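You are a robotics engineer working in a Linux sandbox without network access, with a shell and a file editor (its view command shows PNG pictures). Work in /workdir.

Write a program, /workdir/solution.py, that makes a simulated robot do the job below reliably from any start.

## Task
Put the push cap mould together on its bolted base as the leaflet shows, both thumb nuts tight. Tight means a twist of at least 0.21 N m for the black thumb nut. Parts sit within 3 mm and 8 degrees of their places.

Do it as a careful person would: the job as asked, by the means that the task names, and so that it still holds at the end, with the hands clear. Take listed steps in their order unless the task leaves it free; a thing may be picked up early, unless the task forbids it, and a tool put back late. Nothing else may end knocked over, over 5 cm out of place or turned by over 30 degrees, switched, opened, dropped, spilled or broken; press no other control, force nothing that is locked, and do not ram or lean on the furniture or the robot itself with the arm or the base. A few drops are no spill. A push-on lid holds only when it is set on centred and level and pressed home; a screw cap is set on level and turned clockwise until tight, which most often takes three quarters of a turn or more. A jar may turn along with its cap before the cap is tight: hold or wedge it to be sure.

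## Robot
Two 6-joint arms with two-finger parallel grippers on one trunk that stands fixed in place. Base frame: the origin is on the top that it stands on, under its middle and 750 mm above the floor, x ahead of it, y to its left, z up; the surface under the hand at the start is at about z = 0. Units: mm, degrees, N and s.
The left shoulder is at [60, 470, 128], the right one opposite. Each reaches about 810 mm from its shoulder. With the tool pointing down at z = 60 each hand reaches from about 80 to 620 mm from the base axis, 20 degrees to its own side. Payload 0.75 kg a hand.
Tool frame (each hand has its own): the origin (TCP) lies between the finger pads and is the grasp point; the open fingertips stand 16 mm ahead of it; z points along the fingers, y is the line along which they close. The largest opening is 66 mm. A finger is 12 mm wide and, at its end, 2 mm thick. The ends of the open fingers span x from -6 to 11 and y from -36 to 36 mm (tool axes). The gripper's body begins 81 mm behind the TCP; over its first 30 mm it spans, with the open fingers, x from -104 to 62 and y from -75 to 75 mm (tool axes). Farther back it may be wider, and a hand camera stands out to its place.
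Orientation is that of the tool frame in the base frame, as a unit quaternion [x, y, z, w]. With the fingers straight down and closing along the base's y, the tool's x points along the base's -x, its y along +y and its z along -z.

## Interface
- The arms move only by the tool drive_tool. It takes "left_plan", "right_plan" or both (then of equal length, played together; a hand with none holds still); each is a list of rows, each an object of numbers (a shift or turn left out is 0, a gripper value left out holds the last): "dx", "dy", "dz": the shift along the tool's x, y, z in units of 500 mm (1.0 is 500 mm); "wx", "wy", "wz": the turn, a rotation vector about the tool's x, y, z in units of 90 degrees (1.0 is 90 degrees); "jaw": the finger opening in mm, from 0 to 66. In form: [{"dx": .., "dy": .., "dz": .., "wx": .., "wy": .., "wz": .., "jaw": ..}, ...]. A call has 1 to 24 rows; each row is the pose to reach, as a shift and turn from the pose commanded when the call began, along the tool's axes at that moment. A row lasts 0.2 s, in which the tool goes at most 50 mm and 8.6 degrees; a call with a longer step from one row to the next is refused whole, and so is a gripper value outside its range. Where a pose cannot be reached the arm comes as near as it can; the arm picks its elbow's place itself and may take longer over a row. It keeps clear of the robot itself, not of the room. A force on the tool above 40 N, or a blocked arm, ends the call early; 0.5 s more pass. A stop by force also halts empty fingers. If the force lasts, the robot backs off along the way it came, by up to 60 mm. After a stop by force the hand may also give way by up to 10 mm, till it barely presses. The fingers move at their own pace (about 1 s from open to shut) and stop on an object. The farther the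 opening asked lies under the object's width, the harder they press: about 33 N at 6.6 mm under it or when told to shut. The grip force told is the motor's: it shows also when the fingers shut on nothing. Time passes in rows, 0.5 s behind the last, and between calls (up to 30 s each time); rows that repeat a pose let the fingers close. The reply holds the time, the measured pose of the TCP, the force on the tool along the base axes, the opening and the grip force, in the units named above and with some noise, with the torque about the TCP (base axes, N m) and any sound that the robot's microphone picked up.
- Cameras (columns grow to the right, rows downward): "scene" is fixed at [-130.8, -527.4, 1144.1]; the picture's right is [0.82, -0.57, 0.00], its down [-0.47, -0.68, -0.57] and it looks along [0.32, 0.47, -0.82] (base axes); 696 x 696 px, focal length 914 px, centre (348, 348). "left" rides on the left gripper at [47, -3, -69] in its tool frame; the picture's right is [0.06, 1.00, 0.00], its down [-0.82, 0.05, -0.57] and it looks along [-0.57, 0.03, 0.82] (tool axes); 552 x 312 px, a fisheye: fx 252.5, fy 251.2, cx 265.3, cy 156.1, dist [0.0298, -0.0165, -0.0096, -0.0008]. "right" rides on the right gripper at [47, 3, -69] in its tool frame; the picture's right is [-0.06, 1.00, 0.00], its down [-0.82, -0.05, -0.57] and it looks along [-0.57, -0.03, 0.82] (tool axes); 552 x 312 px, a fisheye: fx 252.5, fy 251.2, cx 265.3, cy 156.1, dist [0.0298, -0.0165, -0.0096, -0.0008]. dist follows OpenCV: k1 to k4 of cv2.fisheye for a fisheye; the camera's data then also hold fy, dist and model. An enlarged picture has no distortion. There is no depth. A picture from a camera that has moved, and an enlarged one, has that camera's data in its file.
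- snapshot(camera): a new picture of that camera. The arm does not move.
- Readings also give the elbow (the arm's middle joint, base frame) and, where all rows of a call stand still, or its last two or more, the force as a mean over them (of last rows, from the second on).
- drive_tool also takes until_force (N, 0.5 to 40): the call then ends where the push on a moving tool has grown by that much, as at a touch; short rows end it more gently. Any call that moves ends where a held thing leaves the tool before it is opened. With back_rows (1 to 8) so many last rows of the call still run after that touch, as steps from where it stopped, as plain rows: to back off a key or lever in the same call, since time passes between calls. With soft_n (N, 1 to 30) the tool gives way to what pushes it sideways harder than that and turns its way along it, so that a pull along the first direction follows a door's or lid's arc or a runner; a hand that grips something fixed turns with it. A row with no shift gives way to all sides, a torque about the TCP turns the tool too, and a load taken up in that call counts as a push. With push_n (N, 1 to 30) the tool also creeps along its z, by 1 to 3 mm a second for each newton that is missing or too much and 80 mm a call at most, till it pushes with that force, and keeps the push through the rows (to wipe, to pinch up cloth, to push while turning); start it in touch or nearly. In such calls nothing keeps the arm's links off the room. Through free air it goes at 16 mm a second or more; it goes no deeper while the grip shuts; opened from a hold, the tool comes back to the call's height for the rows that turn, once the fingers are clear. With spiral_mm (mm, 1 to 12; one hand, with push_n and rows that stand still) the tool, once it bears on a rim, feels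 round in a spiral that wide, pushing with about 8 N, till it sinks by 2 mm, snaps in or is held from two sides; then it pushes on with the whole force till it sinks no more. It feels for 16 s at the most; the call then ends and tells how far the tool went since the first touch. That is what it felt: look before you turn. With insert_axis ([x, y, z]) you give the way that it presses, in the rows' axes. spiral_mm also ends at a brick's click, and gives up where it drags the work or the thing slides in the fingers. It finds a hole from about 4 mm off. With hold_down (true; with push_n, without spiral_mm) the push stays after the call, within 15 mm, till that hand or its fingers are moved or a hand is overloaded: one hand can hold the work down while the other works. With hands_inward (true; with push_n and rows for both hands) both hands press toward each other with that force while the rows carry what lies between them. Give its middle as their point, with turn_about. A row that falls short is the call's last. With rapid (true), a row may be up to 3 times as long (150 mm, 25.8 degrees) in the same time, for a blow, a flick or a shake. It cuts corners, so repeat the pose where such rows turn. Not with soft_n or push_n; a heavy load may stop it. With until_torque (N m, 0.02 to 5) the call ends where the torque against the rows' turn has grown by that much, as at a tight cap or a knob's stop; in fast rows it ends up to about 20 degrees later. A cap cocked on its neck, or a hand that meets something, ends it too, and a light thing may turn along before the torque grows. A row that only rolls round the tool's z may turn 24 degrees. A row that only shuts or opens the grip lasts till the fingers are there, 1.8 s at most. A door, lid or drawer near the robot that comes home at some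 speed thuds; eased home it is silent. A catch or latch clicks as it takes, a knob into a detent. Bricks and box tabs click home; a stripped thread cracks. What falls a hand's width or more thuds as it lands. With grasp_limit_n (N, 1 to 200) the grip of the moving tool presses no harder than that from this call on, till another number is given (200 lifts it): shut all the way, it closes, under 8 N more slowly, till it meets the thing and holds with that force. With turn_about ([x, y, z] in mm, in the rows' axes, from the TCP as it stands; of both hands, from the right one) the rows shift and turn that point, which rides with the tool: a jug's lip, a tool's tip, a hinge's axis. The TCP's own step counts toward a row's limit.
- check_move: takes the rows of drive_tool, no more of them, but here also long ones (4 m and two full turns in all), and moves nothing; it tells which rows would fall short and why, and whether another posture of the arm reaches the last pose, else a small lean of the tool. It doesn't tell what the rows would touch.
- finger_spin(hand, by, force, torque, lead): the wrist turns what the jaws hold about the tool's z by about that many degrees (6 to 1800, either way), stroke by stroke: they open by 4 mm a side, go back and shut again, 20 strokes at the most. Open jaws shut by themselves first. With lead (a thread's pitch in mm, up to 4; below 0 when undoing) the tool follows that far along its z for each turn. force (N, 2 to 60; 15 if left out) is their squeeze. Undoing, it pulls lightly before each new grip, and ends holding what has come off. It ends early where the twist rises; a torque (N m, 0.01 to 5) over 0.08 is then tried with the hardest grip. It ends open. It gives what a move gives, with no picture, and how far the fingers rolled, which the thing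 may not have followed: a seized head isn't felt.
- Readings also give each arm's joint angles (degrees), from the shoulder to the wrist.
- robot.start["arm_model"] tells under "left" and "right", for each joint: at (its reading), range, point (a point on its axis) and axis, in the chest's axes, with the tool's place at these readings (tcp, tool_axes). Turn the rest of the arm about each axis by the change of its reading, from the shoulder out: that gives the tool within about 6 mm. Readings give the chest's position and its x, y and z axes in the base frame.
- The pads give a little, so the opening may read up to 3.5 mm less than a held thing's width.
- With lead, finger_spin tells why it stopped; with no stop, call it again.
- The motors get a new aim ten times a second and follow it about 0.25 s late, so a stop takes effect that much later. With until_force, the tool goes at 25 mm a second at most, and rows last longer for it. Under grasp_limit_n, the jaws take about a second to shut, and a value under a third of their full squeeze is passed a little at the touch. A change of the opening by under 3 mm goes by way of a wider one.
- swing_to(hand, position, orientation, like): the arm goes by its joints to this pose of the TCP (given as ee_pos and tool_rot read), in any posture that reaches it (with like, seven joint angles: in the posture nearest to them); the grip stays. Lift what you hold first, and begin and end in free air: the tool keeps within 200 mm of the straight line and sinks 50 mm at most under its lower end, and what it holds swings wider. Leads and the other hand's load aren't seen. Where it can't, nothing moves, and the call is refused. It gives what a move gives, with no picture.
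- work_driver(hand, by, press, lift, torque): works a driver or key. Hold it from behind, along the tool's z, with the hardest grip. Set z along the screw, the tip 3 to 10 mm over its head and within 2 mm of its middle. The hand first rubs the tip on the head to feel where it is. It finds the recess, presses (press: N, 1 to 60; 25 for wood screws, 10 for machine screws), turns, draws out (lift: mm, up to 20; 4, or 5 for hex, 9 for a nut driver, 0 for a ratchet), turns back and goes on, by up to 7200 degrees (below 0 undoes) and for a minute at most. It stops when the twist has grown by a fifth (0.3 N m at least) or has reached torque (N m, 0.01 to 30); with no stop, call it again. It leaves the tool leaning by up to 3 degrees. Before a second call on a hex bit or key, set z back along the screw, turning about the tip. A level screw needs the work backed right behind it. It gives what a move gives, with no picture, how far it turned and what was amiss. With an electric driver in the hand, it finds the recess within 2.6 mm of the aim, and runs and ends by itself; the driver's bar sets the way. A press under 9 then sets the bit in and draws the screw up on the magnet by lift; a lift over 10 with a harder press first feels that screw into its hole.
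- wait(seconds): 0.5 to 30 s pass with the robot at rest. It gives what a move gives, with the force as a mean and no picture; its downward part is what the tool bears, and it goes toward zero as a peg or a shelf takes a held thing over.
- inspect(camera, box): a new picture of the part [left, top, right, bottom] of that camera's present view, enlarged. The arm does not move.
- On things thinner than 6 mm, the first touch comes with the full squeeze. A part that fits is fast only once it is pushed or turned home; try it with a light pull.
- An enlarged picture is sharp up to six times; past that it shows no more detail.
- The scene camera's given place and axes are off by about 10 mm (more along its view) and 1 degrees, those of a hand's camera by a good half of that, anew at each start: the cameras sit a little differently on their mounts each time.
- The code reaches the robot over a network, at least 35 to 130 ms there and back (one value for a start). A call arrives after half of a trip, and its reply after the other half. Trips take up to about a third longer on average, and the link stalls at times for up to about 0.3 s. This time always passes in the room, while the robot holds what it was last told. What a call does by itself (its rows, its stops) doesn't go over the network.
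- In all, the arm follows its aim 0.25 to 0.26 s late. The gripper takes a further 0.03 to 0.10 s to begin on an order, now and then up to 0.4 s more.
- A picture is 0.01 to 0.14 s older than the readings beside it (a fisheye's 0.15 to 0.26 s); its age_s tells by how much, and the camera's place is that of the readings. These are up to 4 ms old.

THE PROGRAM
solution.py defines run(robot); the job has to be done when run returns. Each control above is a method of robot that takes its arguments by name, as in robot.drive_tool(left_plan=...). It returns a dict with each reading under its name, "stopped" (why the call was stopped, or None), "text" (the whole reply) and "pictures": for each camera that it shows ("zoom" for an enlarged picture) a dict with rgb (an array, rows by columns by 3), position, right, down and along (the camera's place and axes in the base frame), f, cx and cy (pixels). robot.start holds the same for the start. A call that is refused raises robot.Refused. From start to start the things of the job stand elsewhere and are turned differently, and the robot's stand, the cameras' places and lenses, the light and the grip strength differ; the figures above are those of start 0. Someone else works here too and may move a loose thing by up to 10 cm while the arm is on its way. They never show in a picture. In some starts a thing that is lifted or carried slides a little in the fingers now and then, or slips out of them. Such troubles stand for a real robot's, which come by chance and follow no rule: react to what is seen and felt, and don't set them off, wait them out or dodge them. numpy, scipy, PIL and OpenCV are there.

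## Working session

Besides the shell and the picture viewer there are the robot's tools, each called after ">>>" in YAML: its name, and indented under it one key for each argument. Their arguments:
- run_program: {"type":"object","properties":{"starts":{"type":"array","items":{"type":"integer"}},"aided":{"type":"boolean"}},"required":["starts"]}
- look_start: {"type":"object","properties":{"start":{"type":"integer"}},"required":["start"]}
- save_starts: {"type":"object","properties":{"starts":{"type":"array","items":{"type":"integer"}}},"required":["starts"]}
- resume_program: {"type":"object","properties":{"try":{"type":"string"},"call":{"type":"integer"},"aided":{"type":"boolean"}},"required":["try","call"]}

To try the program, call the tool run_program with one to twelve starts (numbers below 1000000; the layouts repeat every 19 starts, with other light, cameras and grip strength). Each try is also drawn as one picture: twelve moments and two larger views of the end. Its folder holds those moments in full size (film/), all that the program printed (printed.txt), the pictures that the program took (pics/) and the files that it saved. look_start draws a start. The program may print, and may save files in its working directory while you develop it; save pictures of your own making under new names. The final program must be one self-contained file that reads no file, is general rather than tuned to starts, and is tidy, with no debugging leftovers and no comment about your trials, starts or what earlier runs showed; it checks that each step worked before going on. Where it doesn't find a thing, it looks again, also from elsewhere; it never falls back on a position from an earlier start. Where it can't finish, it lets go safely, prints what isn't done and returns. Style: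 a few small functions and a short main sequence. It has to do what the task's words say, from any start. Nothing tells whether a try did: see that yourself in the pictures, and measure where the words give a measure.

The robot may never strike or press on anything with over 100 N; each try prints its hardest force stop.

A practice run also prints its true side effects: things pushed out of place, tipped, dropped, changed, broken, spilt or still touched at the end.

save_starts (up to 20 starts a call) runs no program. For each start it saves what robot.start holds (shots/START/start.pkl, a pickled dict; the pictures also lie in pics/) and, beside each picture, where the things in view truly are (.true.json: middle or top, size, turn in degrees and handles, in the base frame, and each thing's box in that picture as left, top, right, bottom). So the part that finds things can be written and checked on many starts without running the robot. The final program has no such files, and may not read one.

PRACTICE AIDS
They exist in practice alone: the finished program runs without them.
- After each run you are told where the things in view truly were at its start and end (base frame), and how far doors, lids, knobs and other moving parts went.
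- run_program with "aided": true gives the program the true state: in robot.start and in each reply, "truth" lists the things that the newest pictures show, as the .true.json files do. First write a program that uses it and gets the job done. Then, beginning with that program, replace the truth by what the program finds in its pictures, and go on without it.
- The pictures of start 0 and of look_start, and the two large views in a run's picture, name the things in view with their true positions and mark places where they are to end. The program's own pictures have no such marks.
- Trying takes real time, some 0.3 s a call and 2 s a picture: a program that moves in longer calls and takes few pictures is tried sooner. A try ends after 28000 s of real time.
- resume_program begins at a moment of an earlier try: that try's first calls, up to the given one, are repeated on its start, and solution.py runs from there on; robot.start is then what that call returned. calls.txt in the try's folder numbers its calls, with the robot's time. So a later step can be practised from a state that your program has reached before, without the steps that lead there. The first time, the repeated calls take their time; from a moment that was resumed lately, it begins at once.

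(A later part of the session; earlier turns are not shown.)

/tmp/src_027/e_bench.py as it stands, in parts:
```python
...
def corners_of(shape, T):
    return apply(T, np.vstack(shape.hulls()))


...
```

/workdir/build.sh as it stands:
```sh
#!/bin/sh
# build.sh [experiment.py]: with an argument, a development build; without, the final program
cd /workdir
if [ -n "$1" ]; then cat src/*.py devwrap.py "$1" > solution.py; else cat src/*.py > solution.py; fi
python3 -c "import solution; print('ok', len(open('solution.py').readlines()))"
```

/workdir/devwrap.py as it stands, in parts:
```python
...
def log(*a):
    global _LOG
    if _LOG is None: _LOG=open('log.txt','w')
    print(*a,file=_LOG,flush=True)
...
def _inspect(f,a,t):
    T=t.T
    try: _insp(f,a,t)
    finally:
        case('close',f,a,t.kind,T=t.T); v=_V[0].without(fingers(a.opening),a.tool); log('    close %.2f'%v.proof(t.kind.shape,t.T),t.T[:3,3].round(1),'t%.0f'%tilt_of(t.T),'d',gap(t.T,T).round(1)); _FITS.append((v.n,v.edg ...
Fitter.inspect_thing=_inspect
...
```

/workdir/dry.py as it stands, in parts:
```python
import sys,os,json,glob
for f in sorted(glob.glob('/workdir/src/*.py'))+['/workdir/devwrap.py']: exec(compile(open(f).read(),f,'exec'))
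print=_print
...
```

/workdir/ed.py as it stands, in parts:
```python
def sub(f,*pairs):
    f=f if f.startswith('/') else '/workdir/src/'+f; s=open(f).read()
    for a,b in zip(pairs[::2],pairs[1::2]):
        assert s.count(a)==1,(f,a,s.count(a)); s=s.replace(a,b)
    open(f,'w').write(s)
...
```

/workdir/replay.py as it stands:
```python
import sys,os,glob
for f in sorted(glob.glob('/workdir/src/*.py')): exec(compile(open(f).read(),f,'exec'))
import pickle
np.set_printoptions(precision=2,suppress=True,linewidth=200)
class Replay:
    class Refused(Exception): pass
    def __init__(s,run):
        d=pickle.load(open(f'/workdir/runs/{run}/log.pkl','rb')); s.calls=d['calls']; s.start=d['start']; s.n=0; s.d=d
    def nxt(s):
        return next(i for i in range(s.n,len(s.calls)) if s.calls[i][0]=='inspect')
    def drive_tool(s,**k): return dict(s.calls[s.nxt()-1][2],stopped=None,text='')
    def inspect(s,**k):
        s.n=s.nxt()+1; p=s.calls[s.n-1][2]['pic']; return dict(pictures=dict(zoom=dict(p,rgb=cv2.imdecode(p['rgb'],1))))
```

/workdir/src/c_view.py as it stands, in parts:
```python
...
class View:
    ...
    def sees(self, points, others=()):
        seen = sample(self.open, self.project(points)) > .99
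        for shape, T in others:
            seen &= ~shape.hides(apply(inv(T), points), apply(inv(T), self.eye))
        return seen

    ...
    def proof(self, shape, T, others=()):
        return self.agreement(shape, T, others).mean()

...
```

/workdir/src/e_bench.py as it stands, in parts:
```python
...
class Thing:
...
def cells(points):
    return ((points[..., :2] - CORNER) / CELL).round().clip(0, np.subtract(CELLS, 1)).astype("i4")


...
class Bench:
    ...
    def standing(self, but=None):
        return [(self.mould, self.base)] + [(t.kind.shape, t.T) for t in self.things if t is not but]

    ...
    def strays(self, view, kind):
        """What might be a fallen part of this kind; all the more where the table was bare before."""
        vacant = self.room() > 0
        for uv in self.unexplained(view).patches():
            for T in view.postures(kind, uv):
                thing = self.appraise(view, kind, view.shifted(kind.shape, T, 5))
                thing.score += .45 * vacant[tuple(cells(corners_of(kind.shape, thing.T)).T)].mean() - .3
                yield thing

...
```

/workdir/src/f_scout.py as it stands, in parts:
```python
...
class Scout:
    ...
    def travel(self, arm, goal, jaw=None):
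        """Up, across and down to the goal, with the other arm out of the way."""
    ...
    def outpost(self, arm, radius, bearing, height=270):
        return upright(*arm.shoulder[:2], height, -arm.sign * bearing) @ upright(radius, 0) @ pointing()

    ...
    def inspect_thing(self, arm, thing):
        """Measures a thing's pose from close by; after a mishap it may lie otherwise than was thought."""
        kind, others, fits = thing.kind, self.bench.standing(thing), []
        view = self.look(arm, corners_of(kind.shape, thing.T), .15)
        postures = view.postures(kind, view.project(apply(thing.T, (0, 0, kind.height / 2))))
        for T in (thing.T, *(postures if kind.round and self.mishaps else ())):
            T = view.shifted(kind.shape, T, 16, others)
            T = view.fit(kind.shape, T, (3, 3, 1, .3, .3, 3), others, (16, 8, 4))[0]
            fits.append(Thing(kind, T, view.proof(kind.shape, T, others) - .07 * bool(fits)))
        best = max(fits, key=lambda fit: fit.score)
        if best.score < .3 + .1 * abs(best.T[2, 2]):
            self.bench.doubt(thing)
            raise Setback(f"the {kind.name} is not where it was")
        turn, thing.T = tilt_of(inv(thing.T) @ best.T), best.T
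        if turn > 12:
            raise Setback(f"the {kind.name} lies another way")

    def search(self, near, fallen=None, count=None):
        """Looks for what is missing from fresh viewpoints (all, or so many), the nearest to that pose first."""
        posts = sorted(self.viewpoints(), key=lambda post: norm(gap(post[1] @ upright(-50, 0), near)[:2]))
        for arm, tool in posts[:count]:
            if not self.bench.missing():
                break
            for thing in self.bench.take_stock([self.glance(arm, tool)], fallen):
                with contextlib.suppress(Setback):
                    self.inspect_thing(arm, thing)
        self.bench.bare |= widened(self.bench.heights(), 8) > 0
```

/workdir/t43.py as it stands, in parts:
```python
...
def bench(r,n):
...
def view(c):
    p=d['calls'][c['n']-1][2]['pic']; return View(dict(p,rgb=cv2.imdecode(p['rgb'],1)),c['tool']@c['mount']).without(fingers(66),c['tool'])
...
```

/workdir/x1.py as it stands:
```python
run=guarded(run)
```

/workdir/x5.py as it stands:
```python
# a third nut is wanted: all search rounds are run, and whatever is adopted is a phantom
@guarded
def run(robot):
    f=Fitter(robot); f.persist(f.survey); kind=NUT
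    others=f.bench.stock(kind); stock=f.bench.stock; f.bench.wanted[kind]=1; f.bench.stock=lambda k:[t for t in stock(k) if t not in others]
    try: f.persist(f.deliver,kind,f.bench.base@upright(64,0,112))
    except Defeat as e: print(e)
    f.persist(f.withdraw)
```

```bash
cd /workdir && grep -hE "close .* t([4-9][0-9]|1[0-9][0-9]) " runs/029_*/log.txt runs/03[0-3]_*/log.txt | sed -E 's/ *close ([-0-9.]+) .* (t[0-9]+) d.*/\1\2/' | sort | tr '\n' ' '; echo; grep -hE "close .* t[0-9] " runs/03[0-3]_*/log.txt | awk '{print $2}' | sort | head -40 | tr '\n' ' '; echo; grep -nE "PLAN|SETBACK|jaws 0" runs/035_start18/log.txt | tail -12 | cut -c1-150
```

```text
0.42t91 0.43t92 0.44t92 0.45t92 0.47t108 0.47t90 0.50t108 0.51t90 0.55t108 0.55t91 0.56t180 0.57t74 0.57t90 0.57t90 0.59t90 0.60t90 0.60t91 0.60t93 0.63t80 0.64t75 0.64t90 0.64t90 0.65t108 0.65t75 0.65t91 0.65t92 0.66t92 0.70t74 0.70t79 0.71t179 0.72t80 0.72t90 0.72t91 0.73t179 0.73t180 0.73t79 0.74t91 0.74t91 0.74t92 0.75t179 0.75t90 0.76t179 0.76t90 0.77t179 0.77t180 0.77t92 0.78t180 0.78t91 0.79t90 0.79t90 0.80t109 0.80t89 0.80t89 0.80t90 0.80t90 0.80t91 0.81t89 0.81t90 0.81t90 0.82t89 0.82t89 0.82t90 0.82t90 0.83t179 0.83t89 0.83t89 0.83t89 0.83t90 0.83t90 0.83t91 0.84t91 0.84t91 0.84t91 0.84t91 0.85t89 0.85t89 0.85t89 0.85t89 0.85t89 0.85t90 0.85t91 0.85t91 0.86t89 0.86t89 0.86t89 0.86t89 0.86t89 0.86t89 0.87t90 0.87t90 0.87t90 0.87t91 0.87t91 0.87t91 0.87t91 0.88t91 0.88t91 0.89t179 0.89t90 0.89t91 0.89t91 0.90t90 0.90t90 0.90t90 0.91t90 0.91t90 0.91t90 
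0.00 0.00 0.00 0.00 0.00 0.00 0.00 0.00 0.00 0.00 0.00 0.01 0.01 0.01 0.01 0.01 0.01 0.02 0.33 0.35 0.35 0.35 0.37 0.38 0.38 0.38 0.39 0.39 0.39 0.39 0.39 0.39 0.39 0.39 0.40 0.40 0.41 0.41 0.41 0.41 
606:SETBACK #421 part 1 the black thumb nut is not where it was
758:PLAN black thumb nut [368. 677.  14.] tilt 90 left c13.9 lean75
761:SETBACK #524 part 1 the black thumb nut is not where it was
793:SETBACK #545 part 1 the black thumb nut lies another way
795:PLAN black thumb nut [509. 428.  14.] tilt 89 left c1.9 lean39
798:SETBACK #547 part 1 the black thumb nut is not where it was
833:SETBACK #570 part 1 the black thumb nut is not where it was
845:SETBACK #577 part 1 the black thumb nut lies another way
847:PLAN black thumb nut [526. 525.  14.] tilt 90 left c14.5 lean105
850:SETBACK #580 part 1 the black thumb nut lies another way
854:PLAN black thumb nut [513. 543.  14.] tilt 91 left c29.7 lean-61
856:SETBACK #584 part 1 stopped in row 14 (left hand): the force on the tool passed its limit at 44 N (the readings are from after the stop); the comm
```

```bash
cd /workdir && python3 - <<'E'
from ed import *
sub('f_scout.py','''                with contextlib.suppress(Setback):
                    self.inspect_thing(arm, thing)
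''','''                self.verify(arm, thing)
''','''    def search(self, near''','''    def verify(self, arm, thing):
        """Looks at a find from high over it, since from one side a piece of a tall thing can pass for a part."""
        x, y = thing.T[:2, 3] - arm.shoulder[:2]
        radius, bearing = np.hypot(x, y) - 20, -arm.sign * np.degrees(np.arctan2(y, x))
        self.travel(arm, self.outpost(arm, radius.clip(140, 420), bearing.clip(8, 85)))
        with contextlib.suppress(Setback):
            self.inspect_thing(arm, thing)

    def search(self, near''',
'''            fits.append(Thing(kind, T, view.proof(kind.shape, T, others) - .07 * bool(fits)))
''','''            hidden = 1 - view.sees(corners_of(kind.shape, T), others).mean()
            fits.append(Thing(kind, T, view.proof(kind.shape, T, others) - (.07 + hidden ** 2) * bool(fits)))
''')
sub('e_bench.py','''                thing.score += .45 * vacant[tuple(cells(corners_of(kind.shape, thing.T)).T)].mean() - .3
''','''                corners = corners_of(kind.shape, thing.T)
                thing.score += .6 * vacant[tuple(cells(corners).T)].mean() - .45 - (1 - view.sees(corners).mean()) ** 2
''')
sub('/workdir/devwrap.py',"log('    close %.2f'%v.proof(t.kind.shape,t.T),","log('    close %.2f'%v.proof(t.kind.shape,t.T,f.bench.standing(t)),")
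E
./build.sh x5.py; cat x4.py
```

```text
ok 1547
class Up(Exception): pass
@guarded
def run(robot):
    global rest_for
    f=Fitter(robot); f.persist(f.survey); plan=f.plan; rf=rest_for
    def check(thing,seat):
        take,_=plan(thing,seat); arm=take.arm
        f.travel(arm, arm.drawn_in(thing.T @ take.grip @ pose((0, 0, -60))),55.); f.inspect_thing(arm,thing); raise Up
    f.plan=check; out=[]
    for kind in [k for k in STEPS if k.round][::-1]:
        seat=f.bench.base@upright(kind.seats[0],0,kind.level); f.mishaps=[]
        try:
            log('PART',kind.name); thing=f.bench.stock(kind)[0]
            for lean,rest in [(45,1),(135,-1)][:1+(180 in kind.tilts)]:
                cr=f.bench.skyline(thing); rest_for=lambda k,g:k.rests[rest]
                take=cheapest(f.stance(a,kind,thing.T,grasp(kind,s*lean),35,cr) for a in f.arms for s in(1,-1))
                try: f.pick(thing,take); f.set_down(take.arm,Stance(0,take.arm,grasp(kind,135)))
                finally: rest_for=rf
                thing=f.bench.things[-1]
            f.bench.things.remove(thing); log('FAIL-not toppled')
            f.recover(); others=[t for t in f.bench.stock(kind)]
            stock=f.bench.stock; f.bench.wanted[kind]-=len(others); f.bench.stock=lambda k:[t for t in stock(k) if t not in others]
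            try: f.persist(f.deliver,kind,seat)
            finally: del f.bench.stock; f.bench.wanted[kind]=len(f.bench.stock(kind))
        except Up: out.append('ok')
        except (Defeat,Setback,ValueError) as e:
            out.append('FAIL'); log('FAIL',e); f.bench.wanted[kind]=len(f.bench.stock(kind)); f.persist(lambda:f.recover() or True)
    print(*out); f.persist(f.withdraw)
```

>>> run_program:
  starts: [11,18,7]
  aided: true

```text
start 11: the program ran to its end; ended at 555 s after 261 calls; force stops 0; side effects: none; picture: runs/036_start11/film.png
truly, at the start (base frame, mm): black ejector plate middle [205.0, 507.0, 6.0], turned 159.0 degrees; blue retainer plate middle [341.0, 312.0, 5.0], turned 91.0 degrees; silver core plate middle [399.0, 478.0, 8.0], turned -90.0 degrees; gold cavity plate middle [465.0, 116.0, 10.0], turned -82.0 degrees; ejector pin middle [480.0, -100.0, 39.0], turned -90.0 degrees; red buffer middle [99.0, 301.0, 11.0], turned -174.0 degrees; grey spacer middle [348.0, -45.0, 22.0], turned 122.0 degrees; copper core middle [292.0, -269.0, 11.0], turned -95.0 degrees; brass guide bush middle [395.0, 46.0, 13.0], turned -66.0 degrees; ejector pin middle [480.0, -150.0, 39.0], turned -90.0 degrees; red buffer middle [233.0, 349.0, 11.0], turned -157.0 degrees; grey spacer middle [630.0, -185.0, 22.0], turned -125.0 degrees; copper core middle [210.0, -73.0, 11.0], turned 148.0 degrees; brass guide bush middle [190.0, 70.0, 13.0], turned 35.0 degrees; steel sprue bush middle [154.0, -178.0, 16.0], turned -23.0 degrees; black thumb nut middle [358.0, -185.0, 8.0], turned -178.0 degrees
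truly, at the end (base frame, mm): black ejector plate middle [205.0, 507.0, 6.0], turned 159.0 degrees; blue retainer plate middle [341.0, 312.0, 5.0], turned 91.0 degrees; silver core plate middle [399.0, 478.0, 8.0], turned -90.0 degrees; gold cavity plate middle [465.0, 116.0, 10.0], turned -82.0 degrees; ejector pin middle [480.0, -100.0, 39.0], turned -90.0 degrees; red buffer middle [99.0, 301.0, 11.0], turned -174.0 degrees; grey spacer middle [348.0, -45.0, 22.0], turned 122.0 degrees; copper core middle [292.0, -269.0, 11.0], turned -95.0 degrees; brass guide bush middle [395.0, 46.0, 13.0], turned -66.0 degrees; ejector pin middle [480.0, -150.0, 39.0], turned -90.0 degrees; red buffer middle [233.0, 349.0, 11.0], turned -157.0 degrees; grey spacer middle [630.0, -185.0, 22.0], turned -125.0 degrees; copper core middle [210.0, -73.0, 11.0], turned 148.0 degrees; brass guide bush middle [190.0, 70.0, 13.0], turned 35.0 degrees; steel sprue bush middle [154.0, -178.0, 16.0], turned -23.0 degrees; black thumb nut middle [358.0, -185.0, 8.0], turned -178.0 degrees
a black thumb nut was not found

start 18: the program ran to its end; ended at 579 s after 261 calls; force stops 0; side effects: none; picture: runs/036_start18/film.png
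truly, at the start (base frame, mm): black ejector plate middle [104.0, -73.0, 6.0], turned 179.0 degrees; blue retainer plate middle [337.0, 135.0, 5.0], turned -78.0 degrees; silver core plate middle [464.0, 121.0, 8.0], turned -95.0 degrees; gold cavity plate middle [482.0, -79.0, 10.0], turned -91.0 degrees; ejector pin middle [480.0, -250.0, 39.0], turned -90.0 degrees; red buffer middle [189.0, 182.0, 11.0], turned -91.0 degrees; grey spacer middle [405.0, -227.0, 22.0], turned 80.0 degrees; copper core middle [386.0, -425.0, 11.0], turned 123.0 degrees; brass guide bush middle [407.0, -163.0, 13.0], turned 26.0 degrees; ejector pin middle [480.0, -300.0, 39.0], turned -90.0 degrees; red buffer middle [411.0, 265.0, 11.0], turned -99.0 degrees; grey spacer middle [382.0, -53.0, 22.0], turned 4.0 degrees; copper core middle [158.0, -255.0, 11.0], turned 59.0 degrees; brass guide bush middle [410.0, -274.0, 13.0], turned -1.0 degrees; steel sprue bush middle [468.0, -428.0, 16.0], turned 111.0 degrees; black thumb nut middle [212.0, -38.0, 8.0], turned -16.0 degrees
truly, at the end (base frame, mm): black ejector plate middle [104.0, -73.0, 6.0], turned 179.0 degrees; blue retainer plate middle [337.0, 135.0, 5.0], turned -78.0 degrees; silver core plate middle [464.0, 121.0, 8.0], turned -95.0 degrees; gold cavity plate middle [482.0, -79.0, 10.0], turned -91.0 degrees; ejector pin middle [480.0, -250.0, 39.0], turned -90.0 degrees; red buffer middle [189.0, 182.0, 11.0], turned -91.0 degrees; grey spacer middle [405.0, -227.0, 22.0], turned 80.0 degrees; copper core middle [386.0, -425.0, 11.0], turned 123.0 degrees; brass guide bush middle [407.0, -163.0, 13.0], turned 26.0 degrees; ejector pin middle [480.0, -300.0, 39.0], turned -90.0 degrees; red buffer middle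 [411.0, 265.0, 11.0], turned -99.0 degrees; grey spacer middle [382.0, -53.0, 22.0], turned 4.0 degrees; copper core middle [158.0, -255.0, 11.0], turned 59.0 degrees; brass guide bush middle [410.0, -274.0, 13.0], turned -1.0 degrees; steel sprue bush middle [468.0, -428.0, 16.0], turned 111.0 degrees; black thumb nut middle [212.0, -38.0, 8.0], turned -16.0 degrees
a black thumb nut was not found

start 7: the program ran to its end; ended at 566 s after 260 calls; force stops 0; side effects: none; picture: runs/036_start7/film.png
truly, at the start (base frame, mm): black ejector plate middle [151.0, 218.0, 6.0], turned 154.0 degrees; blue retainer plate middle [219.0, 382.0, 5.0], turned -148.0 degrees; silver core plate middle [439.0, 265.0, 8.0], turned 90.0 degrees; gold cavity plate middle [464.0, 11.0, 10.0], turned -82.0 degrees; ejector pin middle [480.0, -150.0, 39.0], turned -90.0 degrees; red buffer middle [470.0, 380.0, 11.0], turned 30.0 degrees; grey spacer middle [192.0, 41.0, 22.0], turned -179.0 degrees; copper core middle [222.0, -21.0, 11.0], turned 93.0 degrees; brass guide bush middle [207.0, -101.0, 13.0], turned -93.0 degrees; ejector pin middle [480.0, -200.0, 39.0], turned -90.0 degrees; red buffer middle [545.0, 313.0, 11.0], turned 21.0 degrees; grey spacer middle [458.0, -357.0, 22.0], turned 25.0 degrees; copper core middle [325.0, -168.0, 11.0], turned 91.0 degrees; brass guide bush middle [341.0, -271.0, 13.0], turned -56.0 degrees; steel sprue bush middle [394.0, -201.0, 16.0], turned 39.0 degrees; black thumb nut middle [368.0, 96.0, 8.0], turned -88.0 degrees
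truly, at the end (base frame, mm): black ejector plate middle [151.0, 218.0, 6.0], turned 154.0 degrees; blue retainer plate middle [219.0, 382.0, 5.0], turned -148.0 degrees; silver core plate middle [439.0, 265.0, 8.0], turned 90.0 degrees; gold cavity plate middle [464.0, 11.0, 10.0], turned -82.0 degrees; ejector pin middle [480.0, -150.0, 39.0], turned -90.0 degrees; red buffer middle [470.0, 380.0, 11.0], turned 30.0 degrees; grey spacer middle [192.0, 41.0, 22.0], turned -179.0 degrees; copper core middle [222.0, -21.0, 11.0], turned 93.0 degrees; brass guide bush middle [207.0, -101.0, 13.0], turned -93.0 degrees; ejector pin middle [480.0, -200.0, 39.0], turned -90.0 degrees; red buffer middle [545.0, 313.0, 11.0], turned 21.0 degrees; grey spacer middle [458.0, -357.0, 22.0], turned 25.0 degrees; copper core middle [325.0, -168.0, 11.0], turned 91.0 degrees; brass guide bush middle [341.0, -271.0, 13.0], turned -56.0 degrees; steel sprue bush middle [394.0, -201.0, 16.0], turned 39.0 degrees; black thumb nut middle [368.0, 96.0, 8.0], turned -88.0 degrees
a black thumb nut was not found
```

```bash
cd /workdir && grep -hE "close|PLAN" runs/036_*/log.txt | sed 's/ d \[.*//' | tr -s ' ' | tr '\n' ';'; echo; python3 t43.py '03[0-3]_*' | awk '{printf "%s:%s>%s ",$(NF-11),$(NF-11)==""?"":$(NF-12),$(NF-8)}'; echo; ./build.sh; python3 tidy.py; ./build.sh x1.py
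```

```text
 close 0.00 [491.8 581.6 13.9] t90; close 0.00 [510.3 597. 13.9] t90; close 0.02 [ 527.9 -648.9 13.9] t90; close 0.00 [516.4 577.3 13.9] t90; close 0.01 [519.4 565.1 13.9] t90; close -0.00 [509.2 433.4 13.9] t90; close 0.00 [513.9 519.1 13.9] t90; close 0.00 [531.6 545.1 13.9] t90; close 0.00 [384.8 764.6 0. ] t0;
0.80:t0>0.43 0.90:t0>0.90 0.52:t80>0.51 0.43:t90>0.42 0.89:t0>0.89 0.43:t0>0.70 0.88:t0>0.86 1.00:t0>0.99 0.86:t0>0.86 0.81:t0>0.34 0.71:t107>0.70 0.81:t0>0.81 0.74:t180>0.74 0.61:t90>0.62 0.73:t90>0.73 0.84:t180>0.84 0.47:t0>0.52 0.57:t90>0.58 0.81:t90>0.81 0.58:t92>0.59 0.94:t180>0.44 0.79:t90>0.77 0.66:t92>0.66 0.83:t180>0.83 0.87:t90>0.86 0.48:t92>0.37 0.94:t0>0.94 0.76:t90>0.66 0.65:t0>0.79 0.61:t0>0.61 0.96:t0>0.97 0.46:t80>0.49 1.01:t0>1.00 0.79:t0>0.47 0.56:t0>0.56 0.51:t90>0.51 0.84:t0>0.83 0.66:t0>0.66 
ok 1410
long []
unused {'_', 'run', '__init__'}
longest [(20, 'follow'), (22, 'deliver'), (22, 'search'), (24, 'measure_hold')]
['        print("The mould is put together and both thumb nuts are tight.")', '        print(f"Stopped: {reason}. Not fitted: {\', \'.join(kind.name for kind, _ in to_do)}.")', '        print(f"A hand is not clear: {reason}.")']
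ok 1540
```

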